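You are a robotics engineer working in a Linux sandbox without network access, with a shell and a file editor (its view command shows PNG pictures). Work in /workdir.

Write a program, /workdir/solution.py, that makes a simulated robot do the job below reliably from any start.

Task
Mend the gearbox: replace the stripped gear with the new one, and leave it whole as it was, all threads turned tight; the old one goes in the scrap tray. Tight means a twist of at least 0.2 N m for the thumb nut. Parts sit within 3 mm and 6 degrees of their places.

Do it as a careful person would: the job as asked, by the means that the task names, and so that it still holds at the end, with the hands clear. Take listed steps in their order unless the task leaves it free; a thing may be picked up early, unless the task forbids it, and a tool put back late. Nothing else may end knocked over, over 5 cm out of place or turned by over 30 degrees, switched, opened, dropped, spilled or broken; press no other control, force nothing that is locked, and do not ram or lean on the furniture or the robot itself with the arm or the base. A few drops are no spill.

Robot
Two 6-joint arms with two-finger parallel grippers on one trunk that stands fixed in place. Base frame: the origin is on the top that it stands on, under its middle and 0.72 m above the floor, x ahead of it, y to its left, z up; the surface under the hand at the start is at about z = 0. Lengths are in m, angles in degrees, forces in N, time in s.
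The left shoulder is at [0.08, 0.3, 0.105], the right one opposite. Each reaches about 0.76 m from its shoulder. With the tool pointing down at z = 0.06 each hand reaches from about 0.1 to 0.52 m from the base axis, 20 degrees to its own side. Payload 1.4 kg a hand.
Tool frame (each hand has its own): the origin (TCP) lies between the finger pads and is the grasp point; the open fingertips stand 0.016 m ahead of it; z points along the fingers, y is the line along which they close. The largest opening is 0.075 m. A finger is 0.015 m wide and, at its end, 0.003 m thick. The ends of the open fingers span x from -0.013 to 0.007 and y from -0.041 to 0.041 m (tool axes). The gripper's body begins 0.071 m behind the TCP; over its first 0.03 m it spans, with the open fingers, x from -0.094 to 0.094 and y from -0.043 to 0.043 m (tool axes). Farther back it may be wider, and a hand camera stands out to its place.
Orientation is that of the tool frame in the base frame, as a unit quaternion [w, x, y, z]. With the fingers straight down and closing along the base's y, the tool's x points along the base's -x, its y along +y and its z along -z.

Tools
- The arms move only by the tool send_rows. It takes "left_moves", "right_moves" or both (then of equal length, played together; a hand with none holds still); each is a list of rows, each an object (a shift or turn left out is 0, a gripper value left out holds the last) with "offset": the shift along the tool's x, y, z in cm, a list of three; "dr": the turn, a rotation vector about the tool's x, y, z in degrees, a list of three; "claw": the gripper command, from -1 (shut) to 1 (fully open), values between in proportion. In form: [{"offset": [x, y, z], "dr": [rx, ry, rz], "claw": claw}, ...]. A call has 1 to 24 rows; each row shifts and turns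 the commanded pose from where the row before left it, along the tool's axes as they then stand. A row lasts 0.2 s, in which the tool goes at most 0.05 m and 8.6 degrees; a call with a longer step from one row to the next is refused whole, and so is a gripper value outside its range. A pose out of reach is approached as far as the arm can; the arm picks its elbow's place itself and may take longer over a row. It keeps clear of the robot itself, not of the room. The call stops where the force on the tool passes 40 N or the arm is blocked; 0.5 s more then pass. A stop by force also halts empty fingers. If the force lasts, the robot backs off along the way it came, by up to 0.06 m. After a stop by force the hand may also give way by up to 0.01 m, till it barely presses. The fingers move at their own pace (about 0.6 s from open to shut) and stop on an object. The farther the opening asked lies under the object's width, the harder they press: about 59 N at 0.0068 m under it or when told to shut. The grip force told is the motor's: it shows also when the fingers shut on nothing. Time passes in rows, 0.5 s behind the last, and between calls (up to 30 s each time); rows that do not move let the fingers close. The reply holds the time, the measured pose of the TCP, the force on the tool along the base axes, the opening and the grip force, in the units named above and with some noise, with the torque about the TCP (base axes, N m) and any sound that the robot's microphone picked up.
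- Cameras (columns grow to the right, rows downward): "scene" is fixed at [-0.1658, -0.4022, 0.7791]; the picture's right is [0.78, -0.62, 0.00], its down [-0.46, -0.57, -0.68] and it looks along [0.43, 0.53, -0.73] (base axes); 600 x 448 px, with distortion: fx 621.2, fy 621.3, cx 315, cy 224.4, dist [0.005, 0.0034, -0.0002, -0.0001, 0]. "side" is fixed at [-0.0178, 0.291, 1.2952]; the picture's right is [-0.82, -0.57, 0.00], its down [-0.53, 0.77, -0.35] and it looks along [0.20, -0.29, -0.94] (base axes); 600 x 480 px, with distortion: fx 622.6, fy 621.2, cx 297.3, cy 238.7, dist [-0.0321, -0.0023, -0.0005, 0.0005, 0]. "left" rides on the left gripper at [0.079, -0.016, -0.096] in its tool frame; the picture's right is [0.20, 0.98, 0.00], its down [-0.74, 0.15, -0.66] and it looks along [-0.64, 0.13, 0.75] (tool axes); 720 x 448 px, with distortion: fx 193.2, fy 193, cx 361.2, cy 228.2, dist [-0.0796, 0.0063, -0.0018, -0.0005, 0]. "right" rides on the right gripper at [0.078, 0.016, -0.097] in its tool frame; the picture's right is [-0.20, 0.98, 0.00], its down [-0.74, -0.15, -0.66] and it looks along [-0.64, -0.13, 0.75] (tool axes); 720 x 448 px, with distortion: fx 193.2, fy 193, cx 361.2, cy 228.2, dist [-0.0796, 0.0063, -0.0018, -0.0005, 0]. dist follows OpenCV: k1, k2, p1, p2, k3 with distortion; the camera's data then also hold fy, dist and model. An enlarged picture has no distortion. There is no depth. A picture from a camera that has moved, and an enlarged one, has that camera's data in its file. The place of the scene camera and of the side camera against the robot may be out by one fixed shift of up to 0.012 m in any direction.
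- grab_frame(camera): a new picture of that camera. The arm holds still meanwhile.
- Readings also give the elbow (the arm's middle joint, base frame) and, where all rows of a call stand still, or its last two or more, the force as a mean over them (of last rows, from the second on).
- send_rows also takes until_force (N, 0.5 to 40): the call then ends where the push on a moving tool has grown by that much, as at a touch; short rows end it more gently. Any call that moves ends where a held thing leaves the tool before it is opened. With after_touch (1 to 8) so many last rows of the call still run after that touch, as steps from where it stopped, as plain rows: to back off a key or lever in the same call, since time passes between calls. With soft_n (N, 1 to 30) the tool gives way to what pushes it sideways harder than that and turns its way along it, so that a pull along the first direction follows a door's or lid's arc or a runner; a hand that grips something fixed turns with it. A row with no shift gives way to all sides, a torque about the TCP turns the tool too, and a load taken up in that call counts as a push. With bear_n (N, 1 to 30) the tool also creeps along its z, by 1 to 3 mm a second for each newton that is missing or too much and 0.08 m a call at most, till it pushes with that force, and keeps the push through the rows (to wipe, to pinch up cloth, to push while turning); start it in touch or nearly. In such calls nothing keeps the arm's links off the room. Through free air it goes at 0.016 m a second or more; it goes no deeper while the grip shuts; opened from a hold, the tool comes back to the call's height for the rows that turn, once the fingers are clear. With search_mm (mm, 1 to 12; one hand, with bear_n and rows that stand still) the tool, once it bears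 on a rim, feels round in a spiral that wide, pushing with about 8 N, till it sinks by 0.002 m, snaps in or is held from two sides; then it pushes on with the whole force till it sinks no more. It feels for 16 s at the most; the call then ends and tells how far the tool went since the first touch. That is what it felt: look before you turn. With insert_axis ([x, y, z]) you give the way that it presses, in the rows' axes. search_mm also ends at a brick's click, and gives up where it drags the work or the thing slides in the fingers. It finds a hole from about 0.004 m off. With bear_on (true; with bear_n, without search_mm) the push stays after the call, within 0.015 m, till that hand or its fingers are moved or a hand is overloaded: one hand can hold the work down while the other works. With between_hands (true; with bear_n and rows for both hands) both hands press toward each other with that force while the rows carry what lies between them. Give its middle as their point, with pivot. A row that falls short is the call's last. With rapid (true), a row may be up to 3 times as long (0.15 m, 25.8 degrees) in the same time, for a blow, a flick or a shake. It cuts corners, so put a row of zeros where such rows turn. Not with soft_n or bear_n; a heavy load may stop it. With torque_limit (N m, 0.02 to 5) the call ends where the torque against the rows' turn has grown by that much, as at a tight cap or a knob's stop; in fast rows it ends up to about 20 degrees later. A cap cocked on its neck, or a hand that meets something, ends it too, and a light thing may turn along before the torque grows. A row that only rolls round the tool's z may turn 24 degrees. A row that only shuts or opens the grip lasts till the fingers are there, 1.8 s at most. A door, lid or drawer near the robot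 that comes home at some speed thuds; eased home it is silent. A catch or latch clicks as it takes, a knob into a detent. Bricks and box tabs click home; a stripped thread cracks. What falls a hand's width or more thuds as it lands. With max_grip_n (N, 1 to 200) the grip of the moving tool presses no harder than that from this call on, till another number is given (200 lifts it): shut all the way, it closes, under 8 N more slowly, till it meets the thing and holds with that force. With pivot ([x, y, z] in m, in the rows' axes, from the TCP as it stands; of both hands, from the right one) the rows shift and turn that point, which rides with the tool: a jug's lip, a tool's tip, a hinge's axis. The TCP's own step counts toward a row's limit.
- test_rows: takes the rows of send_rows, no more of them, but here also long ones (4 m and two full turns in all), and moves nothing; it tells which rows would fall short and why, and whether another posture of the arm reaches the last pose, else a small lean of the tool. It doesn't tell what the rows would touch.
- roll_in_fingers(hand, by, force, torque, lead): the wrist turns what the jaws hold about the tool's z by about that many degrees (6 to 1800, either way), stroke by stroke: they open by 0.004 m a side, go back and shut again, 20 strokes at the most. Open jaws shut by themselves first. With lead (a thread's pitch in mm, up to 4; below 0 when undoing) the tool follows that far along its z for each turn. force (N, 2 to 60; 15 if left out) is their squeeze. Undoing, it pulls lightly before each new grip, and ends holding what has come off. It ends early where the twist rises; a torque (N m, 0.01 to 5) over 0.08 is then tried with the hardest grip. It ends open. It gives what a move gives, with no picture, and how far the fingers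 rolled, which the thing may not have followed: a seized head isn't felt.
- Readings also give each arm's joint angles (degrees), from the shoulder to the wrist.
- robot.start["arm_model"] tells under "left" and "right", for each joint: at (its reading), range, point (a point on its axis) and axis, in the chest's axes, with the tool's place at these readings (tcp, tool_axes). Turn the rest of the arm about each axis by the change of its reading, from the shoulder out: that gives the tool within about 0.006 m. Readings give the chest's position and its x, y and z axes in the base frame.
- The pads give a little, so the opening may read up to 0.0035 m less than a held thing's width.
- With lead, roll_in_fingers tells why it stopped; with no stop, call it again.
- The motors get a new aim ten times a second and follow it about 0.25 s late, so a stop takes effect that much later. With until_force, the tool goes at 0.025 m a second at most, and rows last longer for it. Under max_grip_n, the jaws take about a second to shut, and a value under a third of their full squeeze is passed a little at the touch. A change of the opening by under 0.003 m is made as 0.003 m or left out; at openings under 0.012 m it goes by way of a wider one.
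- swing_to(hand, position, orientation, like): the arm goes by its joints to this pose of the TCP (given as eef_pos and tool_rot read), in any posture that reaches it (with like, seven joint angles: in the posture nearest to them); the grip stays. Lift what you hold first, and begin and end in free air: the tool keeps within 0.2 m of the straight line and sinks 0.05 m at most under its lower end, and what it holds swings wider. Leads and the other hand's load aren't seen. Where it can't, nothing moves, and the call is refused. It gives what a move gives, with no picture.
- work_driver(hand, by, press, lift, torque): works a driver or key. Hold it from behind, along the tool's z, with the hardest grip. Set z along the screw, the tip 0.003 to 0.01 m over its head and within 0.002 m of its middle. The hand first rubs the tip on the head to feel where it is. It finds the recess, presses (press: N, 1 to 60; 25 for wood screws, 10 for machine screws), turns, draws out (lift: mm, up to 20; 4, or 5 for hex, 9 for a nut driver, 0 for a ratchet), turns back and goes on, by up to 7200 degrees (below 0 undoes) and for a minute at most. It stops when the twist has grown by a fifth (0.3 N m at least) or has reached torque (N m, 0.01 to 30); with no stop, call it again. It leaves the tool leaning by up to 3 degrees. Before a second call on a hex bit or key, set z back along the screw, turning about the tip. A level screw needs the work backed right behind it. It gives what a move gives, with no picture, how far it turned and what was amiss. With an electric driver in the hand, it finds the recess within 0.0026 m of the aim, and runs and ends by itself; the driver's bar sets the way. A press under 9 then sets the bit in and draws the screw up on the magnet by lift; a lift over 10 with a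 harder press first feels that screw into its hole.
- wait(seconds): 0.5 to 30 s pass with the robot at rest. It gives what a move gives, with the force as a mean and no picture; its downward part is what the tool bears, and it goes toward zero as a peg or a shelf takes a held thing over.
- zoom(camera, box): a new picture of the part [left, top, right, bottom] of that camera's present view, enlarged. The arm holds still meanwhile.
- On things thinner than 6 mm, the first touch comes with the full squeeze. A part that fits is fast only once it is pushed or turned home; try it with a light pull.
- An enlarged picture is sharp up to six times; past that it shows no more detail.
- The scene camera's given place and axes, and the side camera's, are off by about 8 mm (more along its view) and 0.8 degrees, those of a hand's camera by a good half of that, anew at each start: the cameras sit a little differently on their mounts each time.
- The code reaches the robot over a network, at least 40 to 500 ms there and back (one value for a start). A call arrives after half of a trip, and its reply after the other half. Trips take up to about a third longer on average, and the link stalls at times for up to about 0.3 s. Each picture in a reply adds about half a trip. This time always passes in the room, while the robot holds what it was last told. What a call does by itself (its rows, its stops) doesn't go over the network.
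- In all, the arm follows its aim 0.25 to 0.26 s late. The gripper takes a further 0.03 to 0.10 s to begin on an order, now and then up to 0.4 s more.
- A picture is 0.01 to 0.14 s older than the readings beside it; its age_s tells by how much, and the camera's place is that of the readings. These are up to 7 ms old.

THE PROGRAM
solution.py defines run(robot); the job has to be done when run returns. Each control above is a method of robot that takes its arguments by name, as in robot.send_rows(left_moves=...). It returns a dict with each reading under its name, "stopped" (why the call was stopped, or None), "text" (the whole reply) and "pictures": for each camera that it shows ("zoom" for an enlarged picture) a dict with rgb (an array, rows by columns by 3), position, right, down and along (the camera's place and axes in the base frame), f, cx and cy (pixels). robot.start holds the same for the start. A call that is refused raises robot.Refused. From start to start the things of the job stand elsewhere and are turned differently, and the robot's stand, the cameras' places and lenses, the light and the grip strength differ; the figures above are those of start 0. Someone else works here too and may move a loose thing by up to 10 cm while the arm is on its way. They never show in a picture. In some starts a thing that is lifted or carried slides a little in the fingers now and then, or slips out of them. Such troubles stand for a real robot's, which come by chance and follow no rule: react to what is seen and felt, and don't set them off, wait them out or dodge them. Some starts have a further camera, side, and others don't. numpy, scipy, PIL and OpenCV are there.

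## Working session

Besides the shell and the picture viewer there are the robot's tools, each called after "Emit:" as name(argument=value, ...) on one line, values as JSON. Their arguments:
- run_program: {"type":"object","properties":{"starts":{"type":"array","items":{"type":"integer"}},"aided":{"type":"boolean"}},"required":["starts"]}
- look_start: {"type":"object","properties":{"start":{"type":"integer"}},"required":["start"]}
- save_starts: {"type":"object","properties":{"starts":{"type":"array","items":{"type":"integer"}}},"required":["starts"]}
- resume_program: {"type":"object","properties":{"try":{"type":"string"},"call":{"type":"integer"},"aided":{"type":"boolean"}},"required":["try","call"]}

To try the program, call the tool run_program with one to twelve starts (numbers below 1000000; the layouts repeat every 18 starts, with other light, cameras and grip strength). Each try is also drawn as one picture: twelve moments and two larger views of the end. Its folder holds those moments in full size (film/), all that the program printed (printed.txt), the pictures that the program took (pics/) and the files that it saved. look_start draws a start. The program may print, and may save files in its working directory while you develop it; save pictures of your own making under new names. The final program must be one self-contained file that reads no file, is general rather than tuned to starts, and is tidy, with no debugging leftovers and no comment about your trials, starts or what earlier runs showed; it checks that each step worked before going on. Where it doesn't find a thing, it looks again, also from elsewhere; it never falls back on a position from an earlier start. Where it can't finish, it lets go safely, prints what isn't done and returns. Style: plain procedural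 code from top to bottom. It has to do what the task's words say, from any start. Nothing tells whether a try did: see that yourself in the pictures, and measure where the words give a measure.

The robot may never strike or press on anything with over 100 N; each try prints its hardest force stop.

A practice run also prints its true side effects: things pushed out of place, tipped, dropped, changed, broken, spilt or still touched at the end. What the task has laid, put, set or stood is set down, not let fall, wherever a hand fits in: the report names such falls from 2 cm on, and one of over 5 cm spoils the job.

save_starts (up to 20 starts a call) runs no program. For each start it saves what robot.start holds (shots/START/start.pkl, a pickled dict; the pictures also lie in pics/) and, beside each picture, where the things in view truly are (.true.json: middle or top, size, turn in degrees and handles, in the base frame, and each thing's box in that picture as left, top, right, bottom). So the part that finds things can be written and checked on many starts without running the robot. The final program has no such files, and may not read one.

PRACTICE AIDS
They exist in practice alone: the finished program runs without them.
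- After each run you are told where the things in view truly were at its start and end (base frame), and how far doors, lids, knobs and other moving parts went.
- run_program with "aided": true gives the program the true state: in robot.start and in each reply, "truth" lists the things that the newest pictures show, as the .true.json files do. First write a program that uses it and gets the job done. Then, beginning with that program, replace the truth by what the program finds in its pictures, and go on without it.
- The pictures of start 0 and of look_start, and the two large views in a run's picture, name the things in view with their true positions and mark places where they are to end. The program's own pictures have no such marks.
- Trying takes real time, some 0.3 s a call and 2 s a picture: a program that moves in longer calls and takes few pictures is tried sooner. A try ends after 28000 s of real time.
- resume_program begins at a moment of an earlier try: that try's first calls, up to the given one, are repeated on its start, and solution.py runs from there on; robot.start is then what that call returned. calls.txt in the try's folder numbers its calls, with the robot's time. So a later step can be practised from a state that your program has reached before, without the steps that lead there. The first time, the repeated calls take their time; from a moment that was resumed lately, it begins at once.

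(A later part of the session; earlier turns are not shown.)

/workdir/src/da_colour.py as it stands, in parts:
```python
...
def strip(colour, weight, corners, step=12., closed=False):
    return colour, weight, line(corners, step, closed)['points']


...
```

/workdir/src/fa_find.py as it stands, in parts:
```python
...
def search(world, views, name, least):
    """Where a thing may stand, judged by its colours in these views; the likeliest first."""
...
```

Emit:
run_program(starts=[240,241,243,245,247], aided=true)

```text
start 240: the program ran to its end; ended at 3046 s after 1531 calls; force stops 0; side effects: none; picture: runs/046_start240/film.png
truly, at the start (base frame, m): gearbox base middle [0.203, -0.041, 0.038], turned -80.0 degrees; output gear middle [0.213, -0.1, 0.054], turned -80.0 degrees; gear middle [0.258, -0.254, 0.016], turned -114.0 degrees; blue gear middle [0.198, -0.017, 0.04], turned -80.0 degrees; pillar middle [0.222, -0.151, 0.035], turned -80.0 degrees; gearbox cover middle [0.203, -0.041, 0.063], turned -80.0 degrees; thumb nut middle [0.183, 0.07, 0.07], turned -80.0 degrees; thumb nut middle [0.222, -0.151, 0.07], turned -80.0 degrees; winch motor middle [0.191, 0.025, 0.082], turned -80.0 degrees; spool middle [0.213, -0.1, 0.088], turned -80.0 degrees; stripped gear middle [0.206, -0.058, 0.03], turned -80.0 degrees; scrap tray top [0.324, 0.26, 0.004], turned -87.0 degrees; scrap tray middle [0.324, 0.26, 0.015], turned -87.0 degrees; leaflet middle [0.547, 0.022, 0.133], turned -89.0 degrees
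truly, at the end (base frame, m): gearbox base middle [0.232, -0.074, 0.038], turned -72.0 degrees; output gear middle [0.251, -0.131, 0.054], turned -73.0 degrees; spacer middle [0.224, -0.051, 0.019], turned -90.0 degrees; gear middle [0.287, -0.354, 0.016], turned 69.0 degrees; blue gear middle [0.309, -0.026, 0.017], turned -6.0 degrees; spacer middle [0.153, -0.058, 0.008], turned 43.0 degrees; pillar middle [0.197, 0.032, 0.035], turned -72.0 degrees; pillar middle [0.267, -0.18, 0.035], turned -73.0 degrees; gearbox cover middle [0.344, -0.091, 0.005], turned -91.0 degrees; shaft collar middle [0.118, -0.105, 0.005], turned -30.0 degrees; thumb nut middle [0.283, 0.097, 0.007], turned 2.0 degrees; thumb nut middle [0.261, -0.275, 0.007], turned 140.0 degrees; winch motor middle [0.088, 0.159, 0.019], turned -4.0 degrees; spool middle [0.215, 0.196, 0.013], turned -148.0 degrees; stripped gear middle [0.298, -0.175, 0.045], turned -75.0 degrees; scrap tray top [0.324, 0.26, 0.004], turned -87.0 degrees

start 241: the program ran to its end; ended at 2520 s after 1147 calls; force stops 0; side effects: none; picture: runs/046_start241/film.png
truly, at the start (base frame, m): gearbox base middle [0.235, 0.003, 0.038], turned -119.0 degrees; output gear middle [0.205, -0.05, 0.054], turned -119.0 degrees; spacer middle [0.247, 0.024, 0.019], turned -119.0 degrees; gear middle [0.239, -0.266, 0.016], turned -180.0 degrees; blue gear middle [0.247, 0.024, 0.04], turned -119.0 degrees; pillar middle [0.289, 0.101, 0.035], turned -119.0 degrees; pillar middle [0.18, -0.095, 0.035], turned -119.0 degrees; gearbox cover middle [0.235, 0.003, 0.063], turned -119.0 degrees; shaft collar middle [0.205, -0.05, 0.068], turned -119.0 degrees; thumb nut middle [0.289, 0.101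, 0.07], turned -119.0 degrees; thumb nut middle [0.18, -0.095, 0.07], turned -119.0 degrees; winch motor middle [0.267, 0.061, 0.082], turned -119.0 degrees; spool middle [0.205, -0.05, 0.088], turned -119.0 degrees; stripped gear middle [0.226, -0.013, 0.03], turned -119.0 degrees; scrap tray top [0.324, 0.26, 0.004], turned -87.0 degrees; scrap tray middle [0.324, 0.26, 0.015], turned -87.0 degrees
truly, at the end (base frame, m): gearbox base middle [0.243, 0.005, 0.038], turned -122.0 degrees; output gear middle [0.211, -0.046, 0.054], turned -116.0 degrees; spacer middle [0.256, 0.025, 0.019], turned -68.0 degrees; gear middle [0.277, -0.374, 0.016], turned 6.0 degrees; blue gear middle [0.353, -0.461, 0.016], turned -133.0 degrees; spacer middle [0.301, -0.196, 0.005], turned -51.0 degrees; pillar middle [0.303, 0.099, 0.035], turned -122.0 degrees; pillar middle [0.184, -0.09, 0.035], turned -122.0 degrees; gearbox cover middle [0.159, 0.1, 0.007], turned -119.0 degrees; shaft collar middle [0.286, -0.134, 0.005], turned -64.0 degrees; thumb nut middle [0.345, -0.159, 0.007], turned 13.0 degrees; thumb nut middle [0.24, -0.185, 0.007], turned -179.0 degrees; winch motor middle [0.216, 0.427, 0.048], turned -89.0 degrees; spool middle [0.356, -0.23, 0.013], turned 151.0 degrees; stripped gear middle [0.325, 0.258, 0.02], turned -1.0 degrees; scrap tray top [0.324, 0.26, 0.004], turned -87.0 degrees

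start 243: the program ran to its end; ended at 1468 s after 1021 calls; force stops 0; side effects: none; picture: runs/046_start243/film.png
truly, at the start (base frame, m): gearbox base middle [0.256, -0.044, 0.038], turned -118.0 degrees; output gear middle [0.228, -0.097, 0.054], turned -118.0 degrees; spacer middle [0.268, -0.022, 0.019], turned -118.0 degrees; gear middle [0.427, -0.307, 0.016], turned -48.0 degrees; blue gear middle [0.268, -0.022, 0.04], turned -118.0 degrees; pillar middle [0.309, 0.055, 0.035], turned -118.0 degrees; pillar middle [0.204, -0.143, 0.035], turned -118.0 degrees; gearbox cover middle [0.256, -0.044, 0.063], turned -118.0 degrees; shaft collar middle [0.228, -0.097, 0.068], turned -118.0 degrees; thumb nut middle [0.309, 0.055, 0.07], turned -118.0 degrees; thumb nut middle [0.204, -0.143, 0.07], turned -118.0 degrees; winch motor middle [0.288, 0.015, 0.082], turned -118.0 degrees; spool middle [0.228, -0.097, 0.088], turned -118.0 degrees; stripped gear middle [0.248, -0.06, 0.03], turned -118.0 degrees; scrap tray top [0.324, 0.26, 0.004], turned -87.0 degrees; scrap tray middle [0.324, 0.26, 0.015], turned -87.0 degrees
truly, at the end (base frame, m): gearbox base middle [0.256, -0.043, 0.038], turned -118.0 degrees; output gear middle [0.228, -0.096, 0.054], turned -118.0 degrees; gear middle [0.416, -0.385, 0.016], turned -92.0 degrees; blue gear middle [0.259, -0.242, 0.016], turned -64.0 degrees; spacer middle [0.405, -0.29, 0.005], turned -90.0 degrees; pillar middle [0.309, 0.056, 0.035], turned -118.0 degrees; pillar middle [0.203, -0.141, 0.035], turned -118.0 degrees; gearbox cover middle [0.18, 0.045, 0.005], turned -120.0 degrees; shaft collar middle [0.358, -0.21, 0.005], turned 40.0 degrees; thumb nut middle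 [0.333, 0.143, 0.007], turned -68.0 degrees; thumb nut middle [0.131, 0.103, 0.007], turned -120.0 degrees; winch motor middle [0.274, -0.348, 0.048], turned 89.0 degrees; spool middle [0.346, -0.242, 0.013], turned -90.0 degrees; stripped gear middle [0.329, 0.277, 0.02], turned -67.0 degrees; scrap tray top [0.326, 0.264, 0.004], turned -88.0 degrees; scrap tray middle [0.326, 0.264, 0.015], turned -88.0 degrees

start 245: the program ran to its end; ended at 1521 s after 860 calls; force stops 0; side effects: none; picture: runs/046_start245/film.png
truly, at the start (base frame, m): gearbox base middle [0.324, 0.014, 0.038], turned -109.0 degrees; output gear middle [0.304, -0.043, 0.054], turned -109.0 degrees; spacer middle [0.332, 0.037, 0.019], turned -109.0 degrees; gear middle [0.347, -0.265, 0.016], turned 147.0 degrees; blue gear middle [0.332, 0.037, 0.04], turned -109.0 degrees; pillar middle [0.36, 0.12, 0.035], turned -109.0 degrees; pillar middle [0.288, -0.092, 0.035], turned -109.0 degrees; gearbox cover middle [0.324, 0.014, 0.063], turned -109.0 degrees; shaft collar middle [0.304, -0.043, 0.068], turned -109.0 degrees; thumb nut middle [0.36, 0.12, 0.07], turned -109.0 degrees; thumb nut middle [0.288, -0.092, 0.07], turned -109.0 degrees; winch motor middle [0.345, 0.077, 0.082], turned -109.0 degrees; spool middle [0.304, -0.043, 0.088], turned -109.0 degrees; stripped gear middle [0.318, -0.003, 0.03], turned -109.0 degrees; scrap tray top [0.324, 0.26, 0.004], turned -87.0 degrees; scrap tray middle [0.324, 0.26, 0.015], turned -87.0 degrees
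truly, at the end (base frame, m): gearbox base middle [0.324, 0.014, 0.038], turned -109.0 degrees; output gear middle [0.305, -0.042, 0.054], turned -109.0 degrees; gear middle [0.408, -0.32, 0.016], turned -43.0 degrees; blue gear middle [0.287, -0.301, 0.016], turned 30.0 degrees; spacer middle [0.37, -0.154, 0.005], turned 31.0 degrees; pillar middle [0.361, 0.12, 0.035], turned -109.0 degrees; pillar middle [0.288, -0.092, 0.035], turned -109.0 degrees; gearbox cover middle [0.198, 0.036, 0.007], turned -104.0 degrees; shaft collar middle [0.317, -0.176, 0.005], turned 58.0 degrees; thumb nut middle [0.142, 0.109, 0.007], turned -67.0 degrees; thumb nut middle [0.254, -0.229, 0.007], turned -108.0 degrees; winch motor middle [0.246, 0.442, 0.048], turned -1.0 degrees; spool middle [0.212, -0.154, 0.013], turned -161.0 degrees; stripped gear middle [0.326, 0.264, 0.02], turned -42.0 degrees; scrap tray top [0.323, 0.259, 0.004], turned -86.0 degrees; scrap tray middle [0.323, 0.259, 0.015], turned -86.0 degrees

start 247: the program ran to its end; ended at 1402 s after 844 calls; force stops 1, the hardest at 40 N; side effects: none; picture: runs/046_start247/film.png
truly, at the start (base frame, m): gearbox base middle [0.266, 0.033, 0.038], turned -121.0 degrees; output gear middle [0.234, -0.019, 0.054], turned -121.0 degrees; spacer middle [0.279, 0.054, 0.019], turned -121.0 degrees; gear middle [0.22, -0.217, 0.016], turned 25.0 degrees; blue gear middle [0.279, 0.054, 0.04], turned -121.0 degrees; pillar middle [0.324, 0.128, 0.035], turned -121.0 degrees; pillar middle [0.207, -0.063, 0.035], turned -121.0 degrees; gearbox cover middle [0.266, 0.033, 0.063], turned -121.0 degrees; shaft collar middle [0.234, -0.019, 0.068], turned -121.0 degrees; thumb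 nut middle [0.324, 0.128, 0.07], turned -121.0 degrees; thumb nut middle [0.207, -0.063, 0.07], turned -121.0 degrees; winch motor middle [0.301, 0.09, 0.082], turned -121.0 degrees; spool middle [0.234, -0.019, 0.088], turned -121.0 degrees; stripped gear middle [0.256, 0.018, 0.03], turned -121.0 degrees; scrap tray top [0.274, 0.31, 0.004], turned -87.0 degrees; scrap tray middle [0.274, 0.31, 0.015], turned -87.0 degrees
truly, at the end (base frame, m): gearbox base middle [0.265, 0.034, 0.038], turned -120.0 degrees; output gear middle [0.234, -0.018, 0.054], turned -122.0 degrees; spacer middle [0.277, 0.055, 0.019], turned -120.0 degrees; gear middle [0.27, -0.274, 0.016], turned 124.0 degrees; blue gear middle [0.278, 0.055, 0.04], turned -152.0 degrees; spacer middle [0.052, 0.02, 0.005], turned -47.0 degrees; pillar middle [0.322, 0.131, 0.035], turned -120.0 degrees; pillar middle [0.208, -0.062, 0.035], turned -121.0 degrees; gearbox cover middle [0.152, 0.102, 0.007], turned -106.0 degrees; shaft collar middle [0.291, -0.119, 0.005], turned -56.0 degrees; thumb nut middle [0.113, -0.105, 0.007], turned 163.0 degrees; thumb nut middle [0.16, -0.173, 0.007], turned 150.0 degrees; winch motor middle [0.222, -0.466, 0.048], turned 8.0 degrees; spool middle [0.266, -0.18, 0.013], turned 87.0 degrees; stripped gear middle [0.256, 0.019, 0.03], turned -111.0 degrees; scrap tray top [0.274, 0.31, 0.004], turned -87.0 degrees
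```

```bash
cd /workdir; for d in runs/046*; do echo "## $d"; grep -e '=====' -e TRUTH -e RESULT -e SETBACK -e UNFIN -e Error -e 'File' -e 'PUT UP' $d/trace.txt | python3 -c "
import sys,re
o=''
for l in sys.stdin:
    n=re.match(r'\[(\d+)',l); t=l.split('] ',1)[-1].strip()
    if t.startswith('====='): o+='\n'+n.group(1)+' '+t[6:]+':' if ' table' not in t and ' tray' not in t else ''
    elif t.startswith(('TRUTH','RESULT')):
        m=re.search(r'\(\[(.*)\], (\d+)',t); o+=' %s(%s|%s)'%(t[0],m.group(1).replace(' ',''),m.group(2)) if m else ' %s(None)'%t[0]
    elif t.startswith('PUT UP'): o+=' up'
    else: o+=' <'+t.replace('SETBACK ','').replace('the ','')[:50]+'>'
print(o.strip())"; done
```

```text
## runs/046_start240
54 new gear: T(0.282,-0.352,0.016|0) R(0.287,-0.354,0.016|0)
104 spool: T(0.095,-0.152,0.013|180) <robot itself is in way of right hand> <robot itself is in way of right hand> <robot itself is in way of left hand> <robot itself is in way of right hand> up up <spool has left fingers> R(0.206,0.181,0.013|0)
245 motor: T(0.088,0.159,0.019|93) <robot itself is in way of left hand> <robot itself is in way of right hand> <robot itself is in way of right hand> <robot itself is in way of left hand> <robot itself is in way of left hand> <no hand can get at fallen motor> <robot itself is in way of left hand> <robot itself is in way of right hand> <robot itself is in way of right hand> <robot itself is in way of left hand> <robot itself is in way of left hand> <no hand can get at fallen motor> <robot itself is in way of left hand> <robot itself is in way of right hand> <UNFINISHED robot itself is in way of right hand> R(0.088,0.159,0.019|93)
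445 collar: T(0.157,-0.087,0.005|0) <collar is not where it was> <collar is not where it was> <collar is not where it was> <collar is not where it was> <collar is not where it was> <collar is not where it was> <right hand does not get to collar> <left hand does not get to collar> R(0.118,-0.105,0.005|0)
665 nut by the motor: T(0.25,0.077,0.007|0) R(0.283,0.096,0.007|0)
783 nut by the spool: T(0.23,-0.272,0.007|180) up up R(0.261,-0.275,0.007|0)
931 cover: T(0.308,-0.036,0.007|177) R(0.344,-0.091,0.005|178)
979 spacer: T(0.153,-0.058,0.008|90) <left hand does not get to spacer> <right hand does not get to spacer> <right hand does not get to spacer> <right hand does not get to spacer> <robot itself is in way of left hand> <left hand does not get to spacer> <robot itself is in way of left hand> <robot itself is in way of left hand> <robot itself is in way of left hand> <robot itself is in way of left hand> <robot itself is in way of left hand> <robot itself is in way of left hand> <robot itself is in way of left hand> <robot itself is in way of left hand> <UNFINISHED robot itself is in way of left hand> R(0.153,-0.058,0.008|90)
1179 blue gear: T(0.309,-0.026,0.017|171) <blue gear is not where it was> <blue gear is not where it was> <blue gear is not where it was> <blue gear is not where it was> <blue gear is not where it was> <blue gear is not where it was> <blue gear is not where it was> <blue gear is not where it was> <blue gear is not where it was> <blue gear is not where it was> <blue gear is not where it was> <blue gear is not where it was> <blue gear is not where it was> <blue gear is not where it was> <UNFINISHED blue gear is not where it was> R(0.309,-0.026,0.017|171)
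1438 stripped gear: T(0.298,-0.175,0.045|90) <UNFINISHED stripped gear is not to be found> R(0.298,-0.175,0.045|90)
## runs/046_start241
54 new gear: T(0.281,-0.379,0.016|0) R(0.277,-0.374,0.016|0)
104 spool: T(0.373,-0.224,0.013|0) R(0.356,-0.23,0.013|0)
151 motor: T(0.243,0.239,0.048|0) R(0.216,0.427,0.048|0)
200 collar: T(0.263,-0.091,0.005|0) R(0.286,-0.134,0.005|0)
251 nut by the motor: T(0.277,0.139,0.015|134) <left hand does not get to nut by motor> up up R(0.345,-0.159,0.007|0)
456 nut by the spool: T(0.193,-0.173,0.007|0) R(0.24,-0.185,0.007|0)
568 cover: T(0.184,0.061,0.007|0) <no hand can take cover to a free place> <no hand can take cover to a free place> <no hand can take cover to a free place> <no hand can take cover to a free place> <no hand can take cover to a free place> <no hand can take cover to a free place> <no hand can take cover to a free place> <no hand can take cover to a free place> <no hand can take cover to a free place> <no hand can take cover to a free place> <left hand does not get to cover> R(0.159,0.1,0.007|0)
966 spacer: T(0.263,-0.141,0.005|0) R(0.301,-0.196,0.005|0)
1014 blue gear: T(0.403,-0.06,0.016|180) up R(0.353,-0.461,0.016|0)
1072 stripped gear: T(0.28,-0.043,0.017|6) R(0.325,0.258,0.02|0)
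## runs/046_start243
54 new gear: T(0.453,-0.369,0.016|0) R(0.416,-0.385,0.016|0)
103 spool: T(0.407,-0.196,0.013|0) R(0.346,-0.241,0.013|0)
152 motor: T(0.279,-0.188,0.048|0) R(0.274,-0.348,0.048|0)
200 collar: T(0.283,-0.138,0.005|0) R(0.31,-0.158,0.005|0)
248 nut by the motor: T(0.331,0.116,0.007|0) R(0.333,0.143,0.007|0)
368 nut by the spool: T(0.239,-0.184,0.014|143) <nut by spool is not seen in fingers> up up R(0.131,0.103,0.007|0)
526 cover: T(0.185,0.014,0.005|178) R(0.18,0.045,0.005|178)
581 spacer: T(0.469,-0.192,0.005|0) R(0.405,-0.29,0.005|0)
636 blue gear: T(0.279,-0.126,0.017|5) R(0.259,-0.242,0.016|0)
684 stripped gear: T(0.217,-0.26,0.019|19) <robot itself is in way of right hand> <stripped gear is not seen in fingers> <stripped gear is not seen in fingers> <stripped gear is not seen in fingers> <stripped gear is not seen in fingers> <stripped gear is not seen in fingers> <stripped gear is not seen in fingers> <stripped gear is not seen in fingers> <stripped gear is not seen in fingers> <robot itself is in way of right hand> <stripped gear is not seen in fingers> R(0.329,0.277,0.02|0)
## runs/046_start245
57 new gear: T(0.391,-0.378,0.016|180) up R(0.408,-0.32,0.016|0)
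110 spool: T(0.24,-0.101,0.022|32) <spool is not where it was> up R(0.214,-0.155,0.013|0)
178 motor: T(0.312,0.222,0.031|73) up R(0.246,0.442,0.048|0)
236 collar: T(0.297,-0.133,0.005|0) R(0.3,-0.178,0.005|0)
287 nut by the motor: T(0.195,0.11,0.007|0) R(0.142,0.109,0.007|0)
473 nut by the spool: T(0.28,-0.165,0.007|180) up up R(0.254,-0.228,0.007|0)
619 cover: <cover has left fingers> R(0.198,0.036,0.007|0)
668 spacer: T(0.381,-0.156,0.005|0) R(0.37,-0.154,0.005|0)
722 blue gear: T(0.278,-0.245,0.017|6) R(0.287,-0.301,0.016|0)
774 stripped gear: T(0.249,-0.177,0.02|29) R(0.326,0.264,0.02|0)
## runs/046_start247
57 new gear: <new gear is not where it was> R(0.27,-0.274,0.016|0)
94 spool: T(0.284,-0.107,0.013|180) up up R(0.266,-0.18,0.013|0)
169 motor: T(0.381,0.081,0.023|98) <left hand does not get to motor> up up R(0.222,-0.466,0.048|0)
264 collar: T(0.366,-0.098,0.005|180) R(0.291,-0.119,0.005|180)
312 nut by the motor: T(0.325,-0.099,0.014|90) up up up R(0.113,-0.105,0.007|0)
567 nut by the spool: T(0.185,-0.11,0.007|180) <right hand has met something> <right hand does not get to nut by spool> up R(0.16,-0.173,0.007|0)
715 cover: T(0.197,0.069,0.007|0) <left hand does not get to cover> R(0.152,0.102,0.007|0)
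```

```bash
cd /workdir; grep -e REFUSED -e 'Refused' runs/046_start247/trace.txt | cut -c1-400; sed -n '/===== spacer$/,$p' runs/046_start247/trace.txt | grep -v -e '^  ' | sed -e 's/\(\.[0-9][0-9]\)[0-9]\{3,\}/\1/g' | cut -c1-200 | tail -22; grep -B12 -A6 'met something' runs/046_start247/trace.txt | sed -e 's/\(\.[0-9][0-9]\)[0-9]\{3,\}/\1/g' | cut -c1-200
```

```text
[814 1335s] REFUSED swing_to it found no way there; nothing moved
[844 1400s] REFUSED send_rows row 11 steps farther than a row can; nothing moved
Refused: row 11 steps farther than a row can; nothing moved
[830 1368s] travel -8.69 [ 200. -400.  260.]
[831 1375s] send_rows  stops so far: 1, the hardest at 40 N
[832 1377s] send_rows  stops so far: 1, the hardest at 40 N
[833 1378s] swing_to  stops so far: 1, the hardest at 40 N
[833 1378s] travel 6.81 [223.32  85.09 222.  ]
[834 1382s] send_rows  stops so far: 1, the hardest at 40 N
[836 1382s]   spot spacer p836 0.37 [  0. -56.]
[836 1382s]   spot spacer p836 0.25 [ 204. -644.]
[836 1382s]   spot spacer p836 0.23 [ 152. -632.]
[837 1384s] swing_to  stops so far: 1, the hardest at 40 N
[837 1384s] travel 6.66 [200. 400. 220.]
[838 1389s] send_rows  stops so far: 1, the hardest at 40 N
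[839 1389s] swing_to  stops so far: 1, the hardest at 40 N
[839 1389s] travel -5.70 [ -32.12 -111.63  237.95]
[840 1396s] send_rows  stops so far: 1, the hardest at 40 N
[841 1398s] send_rows  stops so far: 1, the hardest at 40 N
[843 1400s] swing_to  stops so far: 1, the hardest at 40 N
[843 1400s] travel -1.93 [ 214.   -644.    155.25]
[844 1400s] REFUSED send_rows row 11 steps farther than a row can; nothing moved
[844 1400s] Traceback (most recent call last):
Refused: row 11 steps farther than a row can; nothing moved

[659 1104s] travel 65.62 [189.   -99.34 158.7 ]
[661 1106s]   spot nut by the spool p661 0.58 [ 184. -108.]
[661 1106s]   spot nut by the spool p661 0.08 [ 252. -248.]
[662 1106s]   any way nut by the spool p662 tilt 180 share 0.59 merit 76 low 2 clear 25 colour 0.89 [ 182.74 -107.44   16.48]
[662 1106s]   any way nut by the spool p662 tilt 1 share 0.62 merit 61 low -4 clear 24 colour 0.89 [ 183.23 -106.73   -3.8 ]
[662 1106s] FOUND nut by the spool [ 182.74 -107.44   16.48] 179.64 0.58 75.70
[662 1106s] PICK UP nut by the spool 49.60 44.00
[663 1116s] travel 14.70 [ 183.83 -114.26   90.21]
[665 1118s] reach nut by the spool 0.02 [-31.85   0.92 -30.75   0.29  -0.04  -0.24]
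[667 1120s] reach nut by the spool 0.02 [ 0.7   1.3  -1.45 -0.2  -0.02  0.15]
[669 1122s] reach nut by the spool 0 [ 4.73  2.1  -7.07 -0.43  0.    0.29]
[670 1123s] send_rows stopped in row 1 (right hand): the force on the tool passed its limit at 40 N (the readings are from after the stops so far: 1, the hardest at 40 N|stopped in row 1 (right hand):
[670 1123s] SETBACK the right hand has met something
[671 1125s] send_rows  stops so far: 1, the hardest at 40 N
[672 1126s] swing_to  stops so far: 1, the hardest at 40 N
[673 1127s] send_rows  stops so far: 1, the hardest at 40 N
[673 1127s] PICK UP nut by the spool 47.69 48.00
[674 1130s] swing_to  stops so far: 1, the hardest at 40 N
[674 1130s] travel 15.21 [ 183.39 -106.31   89.88]
```

```bash
cd /workdir; cat src/fa_find.py src/fb_lost.py
```

```text
# ---------------------------------------------------------------- searching the table

def take_view(world, arm):
    pic = world['robot'].grab_frame(camera=arm['hand'])['pictures'][arm['hand']]
    hiding = [hand_body(arm)]
    if arm['holds']:
        hiding.append((KINDS[arm['holds']]['body'], inv(arm['mount']) @ world['parts'][arm['holds']]['in hand']))
    return {'pic': pic, 'arm': arm, 'q': arm['q'].copy(), 'hiding': hiding}


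def view_pose(view):
    return tool_at(view['arm'], view['q'] + view['arm']['offset']) @ view['arm']['mount']


def look_of(world, name):
    look = list(LOOKS[name])
    for other, part in world['parts'].items():
        if name == 'gearbox' and part['where'] == 'box':
            look += [(colour, .5, points + KINDS[other]['seat'][:3, 3]) for colour, _, points in LOOKS[other][:2]
                     if colour in ('yellow', 'blue') or other == 'spool' and colour == 'grey']
    return look


def are_alike(T, other):
    return np.linalg.norm(T[:2, 3] - other[:2, 3]) < .035 and abs(wrap(yaw_of(T) - yaw_of(other), np.pi)) < 10 * DEG


def search(world, views, name, least):
    """Where a thing may stand, judged by its colours in these views; the likeliest first."""
    things = known_things(world)
    in_gearbox = [other for other in things if other in KINDS and world['parts'][other]['where'] == 'box']
    skip = [name, 'tray'] + (in_gearbox if name == 'gearbox' else [])
    others = [solid(np.vstack([points, points * [1, 1, 0]]) / MM) for other, points in things.items()
              if other not in skip and other not in in_gearbox]
    others += [solid(things[other] / MM) for other in in_gearbox if other not in skip]
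    found = []
    for view in views:
        camera = view_pose(view)
        mask = open_view(view['pic'], view['hiding'] + [(others, inv(camera))])
        scores, yaws = match_look(view['pic'], camera, mask, look_of(world, name), DEG * np.array(YAWS.get(name, [0])))
        for _ in range(3):
            cell = np.unravel_index(scores.argmax(), scores.shape)
            say('  search', name, 'p%d' % view['pic'].get('n', 0), '%.2f' % scores[cell], GRID[cell] * 1000, round(yaws[cell] / DEG)) if scores[cell] > least and _ == 0 or len(views) == 1 and _ == 0 else 0
            if scores[cell] > least:
                distance = np.linalg.norm(GRID[cell] - camera[:2, 3])
                found.append((scores[cell] - .2 * distance, shift(*GRID[cell], 0, yaws[cell])))
            scores[np.linalg.norm(GRID - GRID[cell], axis=2) < .04] = 0
    ranks = [score + .06 * sum(are_alike(T, other) for _, other in found) for score, T in found]
    return [found[i][1] for i in np.argsort(ranks)[::-1]]


def viewing_pose(arm, point, swivel=0., height=.19):
    """A pose high over the table from which the hand camera sees the point beside the fingers."""
    away = point[:2] - arm['point'][0, :2]
    distance = np.linalg.norm(away)
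    reach = np.clip(distance + .02, .17, .27)
    pitch = np.clip(np.arctan2(distance - reach + .08, .29) - 13 * DEG, 0, 35 * DEG)
    place = arm['point'][0, :2] + away * reach / distance
    return pointing_down(*place, height, np.arctan2(away[1], away[0]) + swivel, pitch)


def survey_poses(arm):
    side = arm['side']
    return [pointing_down(.24, .38 * side, .2, .35 * side, .05), pointing_down(.22, .15 * side, .2, -.2 * side),
            pointing_down(.24, .27 * side, .2, -side)]


def nearest_arms(world, point):
    return sorted(world['arms'].values(), key=lambda arm: np.linalg.norm(point[:2] - arm['point'][0, :2]))


def look_around(world, point):
    """Takes each arm in turn to ever new places that show the point, and then the whole table."""
    arms = [arm for arm in world['arms'].values() if arm['holds']] or nearest_arms(world, point)
    tour = [(arm, viewing_pose(arm, point, swivel * DEG)) for arm in arms for swivel in (0, 50, -50)]
    for arm, T in tour + [(arm, T) for arm in arms for T in survey_poses(arm)]:
        if not is_barred(arm, T[None])[0]:
            take_turn(world, arm)
            travel(world, arm, T, None if arm['holds'] else .03, .18)
            yield arm


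def spot_box(world, arm, view):
    """Tells whether the gearbox is made out in a view that the arm has just taken."""
    camera = view_pose(view)
    fits = [find_shape(view['pic'], box_shape(world), [inv(camera) @ T], view['hiding'], [.05] * 3 + [.1] * 3, .09)
            for T in [box_pose(world)] + search(world, [view], 'gearbox', .47)[:2]]
    for fit in sorted(fits, key=lambda fit: -fit['score'])[:2]:
        if look_at_box(world, arm, guess=camera @ fit['T']):
            world['gearbox'] = 'found'
            return True
    return False


def find_box(world):
    box_may_have_moved(world, .03)
    for arm in look_around(world, box_pose(world)[:3, 3]):
        if spot_box(world, arm, take_view(world, arm)):
            return
    raise Unfinished('the gearbox is not to be found')


def find_tray(world):
    for arm in look_around(world, box_pose(world)[:3, 3] if world['tray'] is None else world['tray'][:3, 3]):
        for world['tray'] in search(world, [take_view(world, arm)], 'tray', .7):
            return
    raise Unfinished('the scrap tray is not to be found')


def tour_of_table(world):
    views = []
    for arm in world['arms'].values():
        take_turn(world, arm)
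        for T in survey_poses(arm):
            travel(world, arm, T, lowest=.18)
            views.append(take_view(world, arm))
    return views


def map_table(world, views):
    """Notes the leaflet, the tray and the free part of the table."""
    for name, least in (('leaflet', .6), ('tray', .7)):
        world[name] = next(iter(search(world, views, name, least)), world[name])
    if world['tray'] is None:
        find_tray(world)
    table = [on_grid(view['pic'], view_pose(view), open_view(view['pic'], view['hiding']),
                     colours(view['pic'])['table'], 0) for view in views]
    free = cv2.medianBlur((np.max(table, axis=0) > .6).astype(np.uint8), 5)
    world['free'] |= (free > 0) & (np.abs(GRID[..., 1]) < .52) & (GRID[..., 0] > .05)


def survey(world):
    """Locates the cameras, the gearbox, the new gear and what else is on the table."""
    for arm in world['arms'].values():
        start = aim_of(arm)
        go(world, arm, pointing_down(start[0, 3] - .01, start[1, 3], .175, 0, .2), survey_poses(arm)[0])
        locate_camera(world, arm)
    views = tour_of_table(world)
    for T in search(world, views, 'gearbox', .47)[:1]:
        world['state'][24:] = *T[:2, 3], yaw_of(T)
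    for arm in nearest_arms(world, box_pose(world)[:3, 3]):
        take_turn(world, arm)
        for swivel in (0, 35 * DEG, -35 * DEG):
            go(world, arm, viewing_pose(arm, box_pose(world)[:3, 3], swivel))
            views.append(take_view(world, arm))
            if not (swivel and world['gearbox'] == 'found' and look_at_box(world, arm)):
                spot_box(world, arm, views[-1])
    if world['gearbox'] == 'lost':
        find_box(world)
    map_table(world, views)
    for T in search(world, views, 'new gear', .7)[:1]:
        world['parts']['new gear'].update(where='table', T=T)


# ---------------------------------------------------------------- finding a part that has fallen or been moved

def size_of(name):
    return max(KINDS[name]['height'], KINDS[name]['girth'])


def may_show(world, thing, colour):
    """Whether this colour is to be expected on a known thing; the bore of a loose part looks black."""
    if thing not in KINDS:
        return thing == 'leaflet' or thing == 'gearbox' and colour == 'grey'
    shown = KINDS[thing]['colours'] + ['black'] * (world['parts'][thing]['where'] == 'table')
    return colour in shown or 'green' in colour and 'green' in shown[0]


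def view_for(world, arm, name):
    """A view with its evidence: how much each pixel speaks for the part being there (1) or against it (-1)."""
    view = take_view(world, arm)
    weigh_colours(world, view, name)
    return view


def weigh_colours(world, view, name):
    pic, back, things = view['pic'], inv(view_pose(view)), known_things(world)
    things.pop(name, None)
    masks, telling, fitting = colours(pic), 0, 0
    for colour in KINDS[name]['colours']:
        alike = [points for thing, points in things.items() if may_show(world, thing, colour)]
        alike = [solid(points / MM) for points in alike + STAND * (colour in ('black', 'grey'))]
        telling = np.maximum(telling, masks[colour] * open_view(pic, [(alike, back)]))
        fitting = np.maximum(fitting, masks[colour])
    view['evidence'] = (telling - (1 - fitting) * (.3 + .7 * masks['wood'])) * open_view(pic, view['hiding'])


def likely_places(world, view, name, near):
    """Where the view shows something of the part's colour and size; the clearest and nearest first."""
    if name == 'cover':
        return search(world, [view], name, .5)
    pic, size = view['pic'], KINDS[name]['girth'] / CELL
    layer = on_grid(pic, view_pose(view), open_view(pic, []), view['evidence'].clip(0, 1), .01, 0.)
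    scores = cv2.GaussianBlur(layer, (0, 0), .25 * size) - 1.5 * cv2.GaussianBlur(layer, (0, 0), .9 * size)
    ranks, places = scores - .5 * np.linalg.norm(GRID - near[:2], axis=2) - 9 * (scores < .08), []
    while len(places) < 3 and ranks.max() > -1:
        cell = np.unravel_index(ranks.argmax(), ranks.shape)
        say('  spot', name, 'p%d' % pic.get('n', 0), '%.2f' % scores[cell], GRID[cell] * 1000)
        places.append(shift(*GRID[cell], .01))
        ranks[np.linalg.norm(GRID - GRID[cell], axis=2) < .03] = -9
    return places


def outline_of(view, name, T):
    """A mask of the pixels that the part would cover at T."""
    mask, seen = np.zeros(view['evidence'].shape, np.uint8), inv(view_pose(view)) @ T
    for corners in (feature['corners'] for feature in KINDS[name]['body'] if 'corners' in feature):
        pixels = project(view['pic'], apply(seen, corners))
        cv2.fillConvexPoly(mask, cv2.convexHull((8 * pixels).astype(np.int32)), 1, cv2.LINE_8, 3)
    return mask


def standing_out(view, name, T):
    """How well the part at T accounts for a patch of its colour, from -1 to 1."""
    inside = outline_of(view, name, T)
    around = cv2.dilate(inside, np.ones((9, 9))) - cv2.dilate(inside, np.ones((3, 3)))
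    return ((view['evidence'] * inside).sum() - (view['evidence'].clip(0, 1) * around).sum()) / (inside.sum() + 1)


def slide_to_colours(view, name, T, span):
    """Moves the part at its height, by up to span, to where it covers most evidence; gives that sum and the pose."""
    mask, camera = outline_of(view, name, T), view_pose(view)
    x, y, width, height = cv2.boundingRect(mask)
    waist = apply(inv(camera), waist_of(name, T))
    pixel = max(.05, waist[2]) / view['pic']['f']
    n = int(span / pixel)
    if not width:
        return 0., T
    window = np.pad(view['evidence'], n)[y:y + height + 2 * n, x:x + width + 2 * n].astype(np.float32)
    sums = cv2.matchTemplate(window, mask[y:y + height, x:x + width].astype(np.float32), cv2.TM_CCORR)
    down, right = np.array(np.unravel_index(sums.argmax(), sums.shape)) - n
    return sums.max(), onto_sight_line(camera, name, T, apply(camera, waist + [right * pixel, down * pixel, 0]))


def onto_sight_line(camera, name, T, point):
    """Moves the part at its height until the camera sees its waist in line with the point."""
    eye, waist = camera[:3, 3], waist_of(name, T)
    return shift(*eye + (point - eye) * (waist[2] - eye[2]) / min(-.001, point[2] - eye[2]) - waist) @ T


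def attitudes(name, yaw):
    """The ways in which a part may have come to rest."""
    if name == 'cover':
        return [turn([0, 0, yaw + flip]) @ turn(np.array(lean) * DEG) for flip in (0, np.pi)
                for lean in ((0, 0, 0), (0, 8, 0), (0, -8, 0), (0, 18, 0), (0, -18, 0), (20, 0, 0), (-20, 0, 0))]
    tilts = {'motor': (0, 62, 93, 120), 'collar': (0, 30, 60, 90), 'spacer': (0, 30, 60, 90)}
    return [turn([0, 0, bearing]) @ turn([0, tilt * DEG, 0])
            for tilt in tilts.get(name, (0, 28, 58, 90, 122, 152, 180))
            for bearing in np.linspace(0, 2 * np.pi, 2 + round((24 if name == 'motor' else 12) * np.sin(tilt * DEG)))[1:]]


def levelled(name, T):
    """The nearest pose in which the part stands or lies flat."""
    about = np.cross([0, 0, 1], T[:3, 2])
    R = turn(-about / (np.linalg.norm(about) + 1e-12) * wrap(tilt_of(T), np.pi / 2))
    return shift(*waist_of(name, T)) @ pose(R, [0, 0, 0]) @ shift(*-waist_of(name, T)) @ T


def turned_over(name, T):
    return T @ shift(z=KINDS[name]['height']) @ twist([0, 0, 0, np.pi, 0, 0])


def fit_any_way(world, view, pic, name, place, others):
    """Fits of the part however it lies near place, on the table or on the gearbox; the best first."""
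    camera, shape, rough = view_pose(view), part_shape(name, True), []
    by_box = (np.abs(apply(inv(box_pose(world)), place[:3, 3])[:2]) < [.17, .08]).all()
    for support, R in itertools.product((0, .018, .04, .062) if by_box else (0,), attitudes(name, yaw_of(place))):
        T = pose(R, [0, 0, 0])
        T = onto_sight_line(camera, name, raised(T, support - heights_of(name, T)[0]), place[:3, 3])
        rough.append(slide_to_colours(view, name, slide_to_colours(view, name, T, .01 + .2 * size_of(name))[1], .004))
    rough = [inv(camera) @ T for _, T in sorted(rough, key=lambda guess: -guess[0])[:40]]
    rough = [fit_edges(pic, shape, T, others, T, [.004] * 3 + [.3] * 3, (20, 10, 5)) for T in rough]
    fits = []
    for fit in sorted(rough, key=lambda fit: -fit['score'] - standing_out(view, name, camera @ fit['T']))[:5]:
        for T in [camera @ fit['T']] + [turned_over(name, camera @ fit['T'])] * (name != 'cover'):
            fits += [fit_part(pic, name, inv(camera) @ guess, others, [.004] * 3 + [leeway] * 2 + [.2], .003, True)
                     for guess, leeway in ((T, .2), (levelled(name, T), .03))]
    for fit in fits:
        fit['pose'] = camera @ fit['T']
        fit['colour'] = standing_out(view, name, fit['pose'])
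        lean = abs(wrap(tilt_of(fit['pose']), np.pi / 2)) / DEG
        unpropped = lean < 22 and clearance(fit['pose'], KINDS[name]['body'], obstacles(world)) > .007
        likelihood = 1.1 if lean < 4 else .8 if unpropped else 1
        fit['merit'] = (fit['score'] - .3) * fit['good'] / max(fit['share'], .01) * likelihood
    return sorted(fits, key=lambda fit: -fit['merit'])


def close_look(world, name, point, side):
    """The arm and the pose for seeing close up what lies at point, if possible from this side."""
    points, best = obstacles(world), (HOPELESS, None, None)
    choices = np.array(list(itertools.product(np.arange(0, 360, 30) * DEG, np.array([0, 15, 30]) * DEG,
                                              np.arange(0, .13, .025))))
    poses = np.array([pointing_down(*point[:2], 0, yaw, pitch) @ shift(-.01, 0, -.03 - height - size_of(name))
                      for yaw, pitch, height in choices])
    for arm in world['arms'].values():
        cost = pose_costs(arm, raised(poses, -size_of(name)), .075, size_of(name), points, -1.)
        cost += 10 * choices[:, 1] + 100 * choices[:, 2] - 3 * np.cos(choices[:, 0] - side)
        cost += 10 * is_screened(world, arm, name, point, poses) + 1e3 * is_barred(arm, poses)
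        best = min(best, (cost.min(), arm, poses[cost.argmin()]), key=lambda look: look[0])
    return best[1:]


def is_credible(world, arm, name, fit):
    """Whether edges and colour agree on the part, in plain sight and where there is room for it."""
    T, things = fit['pose'], obstacles(world, ['leaflet', 'tray'])
    return (fit['share'] > max(.35, .6 - .5 * fit['colour']) and fit['merit'] > 20 and heights_of(name, T)[0] > -.012
            and clearance(T, KINDS[name]['body'], things) > -.005
            and not is_screened(world, arm, name, waist_of(name, T), tool_pose(arm)[None])[0])


def examine(world, name, point, side):
    """Looks close up for the part near this point; tells whether it is found."""
    arm, T = close_look(world, name, point, side)
    if arm is None:
        return False
    take_turn(world, arm)
    travel(world, arm, T, .075, size_of(name) + .04)
    view, others = view_for(world, arm, name), bodies_around(world, arm, [name])
    for place in likely_places(world, view, name, point)[:2]:
        if np.linalg.norm(place[:2, 3] - point[:2]) > .07:
            continue
        reach = (max(KINDS[name]['radius'], .6 * size_of(name)) + .018) * np.vstack([np.eye(3), -np.eye(3)])
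        pic = zoom_on(world, arm, apply(inv(tool_pose(arm)), place[:3, 3] + reach))
        fits = fit_any_way(world, view, pic, name, place, others)
        note_examined(world, name, view, pic, place, others, fits)
        for fit in fits:
            if fit['merit'] > .6 * fits[0]['merit'] and is_credible(world, arm, name, fit):
                T = fit['pose']
                T = turned_over(name, T) if name in ('collar', 'spacer') and T[2, 2] < 0 else T
                world['parts'][name].update(where='table', T=upright(T) if tilt_of(T) < 5 * DEG else T)
                say('FOUND', name, T[:3, 3] * 1000, tilt_of(T) / DEG, fit['share'], fit['merit'])
                return True
    return False


def is_on_its_pin(world, arm, name):
    part, kind = world['parts'][name], KINDS[name]
    part['rise'] = 0.
    if not look_at_seat(world, arm, name, np.arange(0, kind['entry'] - kind['seat'][2, 3], .004)):
        return False
    return standing_out(view_for(world, arm, name), name, raised(seat_pose(world, name), part['rise'])) > -.15


def find_part(world, name):
    """Looks for a part on its pin, if it was last near it, and then all over the table."""
    part = world['parts'][name]
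    last, examined = part['T'][:3, 3], []
    over_pin = np.linalg.norm(apply(inv(seat_pose(world, name)), last)[:2]) < .02
    if part['placed'] == 'table' and examine(world, name, waist_of(name, part['T']) * [1, 1, 0] + [0, 0, .01], 0):
        return
    for arm in look_around(world, last):
        if over_pin and is_on_its_pin(world, arm, name):
            part['where'] = 'box'
            return
        look_at_box(world, arm)
        for T in likely_places(world, view_for(world, arm, name), name, last)[:2]:
            times = sum(np.linalg.norm(T[:3, 3] - point) < .03 for point in examined)
            examined.append(T[:3, 3])
            if times < 3 and examine(world, name, T[:3, 3], 2.1 * times):
                return
    raise Unfinished('the %s is not to be found' % name)
```

```bash
cd /workdir; cl() { sed -e 's/\(\.[0-9][0-9]\)[0-9]\{3,\}/\1/g' -e 's/ [0-9]*s\]/]/' | cut -c1-150; }; sed -n '/===== blue gear$/,/===== stripped gear$/p' runs/046_start240/trace.txt | grep -v -e travel -e CHECKP -e ' spot ' | cl | sed -n '8,34p'; echo; sed -n '/===== collar$/,/===== nut by the motor$/p' runs/046_start240/trace.txt | grep -v -e travel -e CHECKP -e ' spot ' -e 'any way' | cl | sed -n '8,30p'; cat show.py
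```

```text
[1186] send_rows  stops so far: 1
[1187] reach blue gear 0.0238 [ 0.08 -0.4   1.97 -0.43  0.42 -0.62]
[1188] send_rows  stops so far: 1
[1189] reach blue gear 0 [-1.12 -1.24  2.09  0.2   0.03  0.1 ]
[1190] send_rows  stops so far: 1
[1191] send_rows  stops so far: 1
[1192] send_rows  stops so far: 1
[1192] draw blue gear 0.011 [ 0.71  0.    8.03 -0.32 -0.1  -0.28] [ 0.  -0.7 -0.9]
[1193] send_rows  stops so far: 1
[1193] draw blue gear 0.011 [ 1.23  0.41 16.97 -0.41 -0.21 -0.36] [ 0.  -0.1 -2.7]
[1194] send_rows  stops so far: 1
[1194] draw blue gear 0.011 [ 0.9   0.11 24.25 -0.4  -0.16 -0.31] [-0.7 -0.1 -1.9]
[1195] send_rows  stops so far: 1
[1195] draw blue gear 0.011 [ 1.52  0.4  31.58 -0.5  -0.24 -0.41] [ 0.1  0.3 -2.6]
[1196] send_rows  stops so far: 1
[1196] draw blue gear 0.011 [ 1.66  0.57 40.37 -0.32 -0.09 -0.34] [ 0.6  0.  -1.1]
[1197] send_rows  stops so far: 1
[1197] draw blue gear 0.011 [ 0.37  1.19 48.12 -0.15  0.04 -0.32] [-1.   0.4 -2.1]
[1199] send_rows  stops so far: 1
[1200] send_rows  stops so far: 1
[1201] wait  stops so far: 1
[1201] DROPPED blue gear [248.76 -92.02  90.91] 0.0
[1202] TRUTH blue gear ([0.309, -0.026, 0.017], 171, [-0.005, 0.038])
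[1203] swing_to  stops so far: 1
[1204] send_rows  stops so far: 1
[1207] swing_to  stops so far: 1
[1208] send_rows  stops so far: 1

[452] reach collar 0 [ 1.47 -0.93  1.19  0.17  0.3  -0.23]
[453] send_rows  stops so far: 1
[454] send_rows  stops so far: 1
[455] send_rows  stops so far: 1
[455] draw collar 0.011 [-0.16 -1.18 10.36 -0.48 -0.17  0.39] [-0.1 -0.6 -2.1]
[456] send_rows  stops so far: 1
[456] draw collar 0.011 [-0.2  -1.01 20.97  0.01  0.18  0.4 ] [ 0.4  0.  -1.2]
[457] send_rows  stops so far: 1
[457] draw collar 0.011 [-0.8  -0.02 32.3   0.04  0.19  0.48] [ 0.1 -0.8 -1. ]
[458] send_rows  stops so far: 1
[458] draw collar 0.011 [-1.21  0.33 42.73  0.03  0.2   0.51] [ 0.3 -1.  -1.4]
[460] send_rows  stops so far: 1
[461] send_rows  stops so far: 1
[462] wait  stops so far: 1
[462] DROPPED collar [ 153.74 -101.2   114.28] 17.18
[463] TRUTH collar ([0.157, -0.087, 0.005], 0, [0.0, 0.01])
[464] swing_to  stops so far: 1
[465] send_rows  stops so far: 1
[468] swing_to  stops so far: 1
[469] send_rows  stops so far: 1
[471] FOUND collar [158.34 -83.92   4.36] 0.83 0.63 46.67
[471] PARK collar right 7.69 [ 120. -100.] 0.0
[472] swing_to  stops so far: 1
"""show.py run n... : overlays of logged fits (with the current models)"""
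import sys,glob,pickle
exec(''.join(open(f).read() for f in sorted(glob.glob('/workdir/src/*.py'))))
from PIL import Image
np.set_printoptions(precision=2,suppress=True,linewidth=200)
UNIT=np.array([1000]*3+[1/DEG]*3)
def rundir(r): return glob.glob('/workdir/runs/%s*'%r)[0]
def fits(r):
    d=rundir(r); out=[]
    for e in pickle.load(open(d+'/log.pkl','rb')):
        if 'fit' in e: e['dir']=d; out.append(e)
    return out
def getpic(e):
    p=dict(e['pic']); p['rgb']=np.array(Image.open(e['dir']+'/'+p['file'])); return p
def shape_of(e):
    if 'shape' in e: return e['shape']
    if ':' in e['fit']:
        k=KINDS[e['fit'].split(':')[1]]; return k['body']+k['detail']
    s=list(BASE)
    for n in e['inbox']: s+=seated(KINDS[n]['body'],KINDS[n]['seat'])
    return s
def overlay(pic,items,others=[],k=1,gamma=1):
    im=cv2.resize(pic['rgb'],None,fx=k,fy=k,interpolation=cv2.INTER_CUBIC).copy()
    im=(255*(im/255.)**gamma).astype(np.uint8)
    for (shape,T),c in zip(items,[(255,0,255),(0,255,255),(255,255,0),(0,255,0)]*3):
        for u in seen_edges(pic,shape,T,others)[1]: cv2.circle(im,tuple(np.round(((u+.5)*k-.5)*16).astype(int).tolist()),14,c,-1,cv2.LINE_AA,4)
    return im
def sheet(ims,cols,fn='/workdir/v/m.png',scale=1):
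    W=max(i.shape[1] for i in ims);H=max(i.shape[0] for i in ims); rows=(len(ims)+cols-1)//cols
    M=np.zeros((H*rows,W*cols,3),np.uint8)
    for k,i in enumerate(ims): M[(k//cols)*H:(k//cols)*H+i.shape[0],(k%cols)*W:(k%cols)*W+i.shape[1]]=i
    if scale!=1: M=cv2.resize(M,None,fx=scale,fy=scale,interpolation=cv2.INTER_AREA)
    Image.fromarray(M).save(fn)
def rectify(pic,T,mode,x,half,lo,hi,k=10,z=0,grid=5):
    """T part->camera. mode 'side': plane through axis facing the camera; 'top': plane z"""
    eye=inv(T)[:3,3]; a=np.arctan2(eye[1],eye[0]-x*MM); s=np.array([-np.sin(a),np.cos(a),0])
    U,V=np.meshgrid((np.arange(2*half*k)+.5)/k-half,hi-(np.arange((hi-lo)*k)+.5)/k)
    P=(np.array([x,0,0])+U[...,None]*s+V[...,None]*np.array([0,0,1.])) if mode=='side' else np.dstack([U+x,V,0*U+z])
    uv=project(pic,apply(T,P*MM)).astype(np.float32)
    im=cv2.remap(pic['rgb'],uv[...,0],uv[...,1],cv2.INTER_CUBIC)
    im=(255*(im/255.)**.65).astype(np.uint8); g=im.copy()
    for v in range(int(np.ceil(lo/grid))*grid,hi,grid):
        cv2.line(g,(0,(hi-v)*k),(2*half*k,(hi-v)*k),(0,255,255),1); cv2.putText(im,str(v),(0,(hi-v)*k-1),0,.4,(255,0,255),1);cv2.putText(g,str(v),(0,(hi-v)*k-1),0,.4,(255,0,255),1)
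    for u in range(-(half//grid)*grid,half,grid):
        cv2.line(g,((u+half)*k,0),((u+half)*k,(hi-lo)*k),(0,255,255) if u else (255,0,0),1)
    return cv2.addWeighted(im,.75,g,.25,0)
if __name__=='__main__':
    F=fits(sys.argv[1]); ims=[]
    for n in sys.argv[2:]:
        es=[e for e in F if e['pic']['n']==int(n)]
        if es:
            last={e['fit']:e for e in es}
            ims.append(overlay(getpic(es[0]),[(shape_of(e),e['T']) for e in last.values()],gamma=.8))
        else: ims.append(np.array(Image.open(rundir(sys.argv[1])+'/p%04d.png'%int(n))))
        cv2.putText(ims[-1],n,(3,14),0,.5,(255,255,255),1)
    sheet(ims,2 if len(ims)>1 else 1)
```

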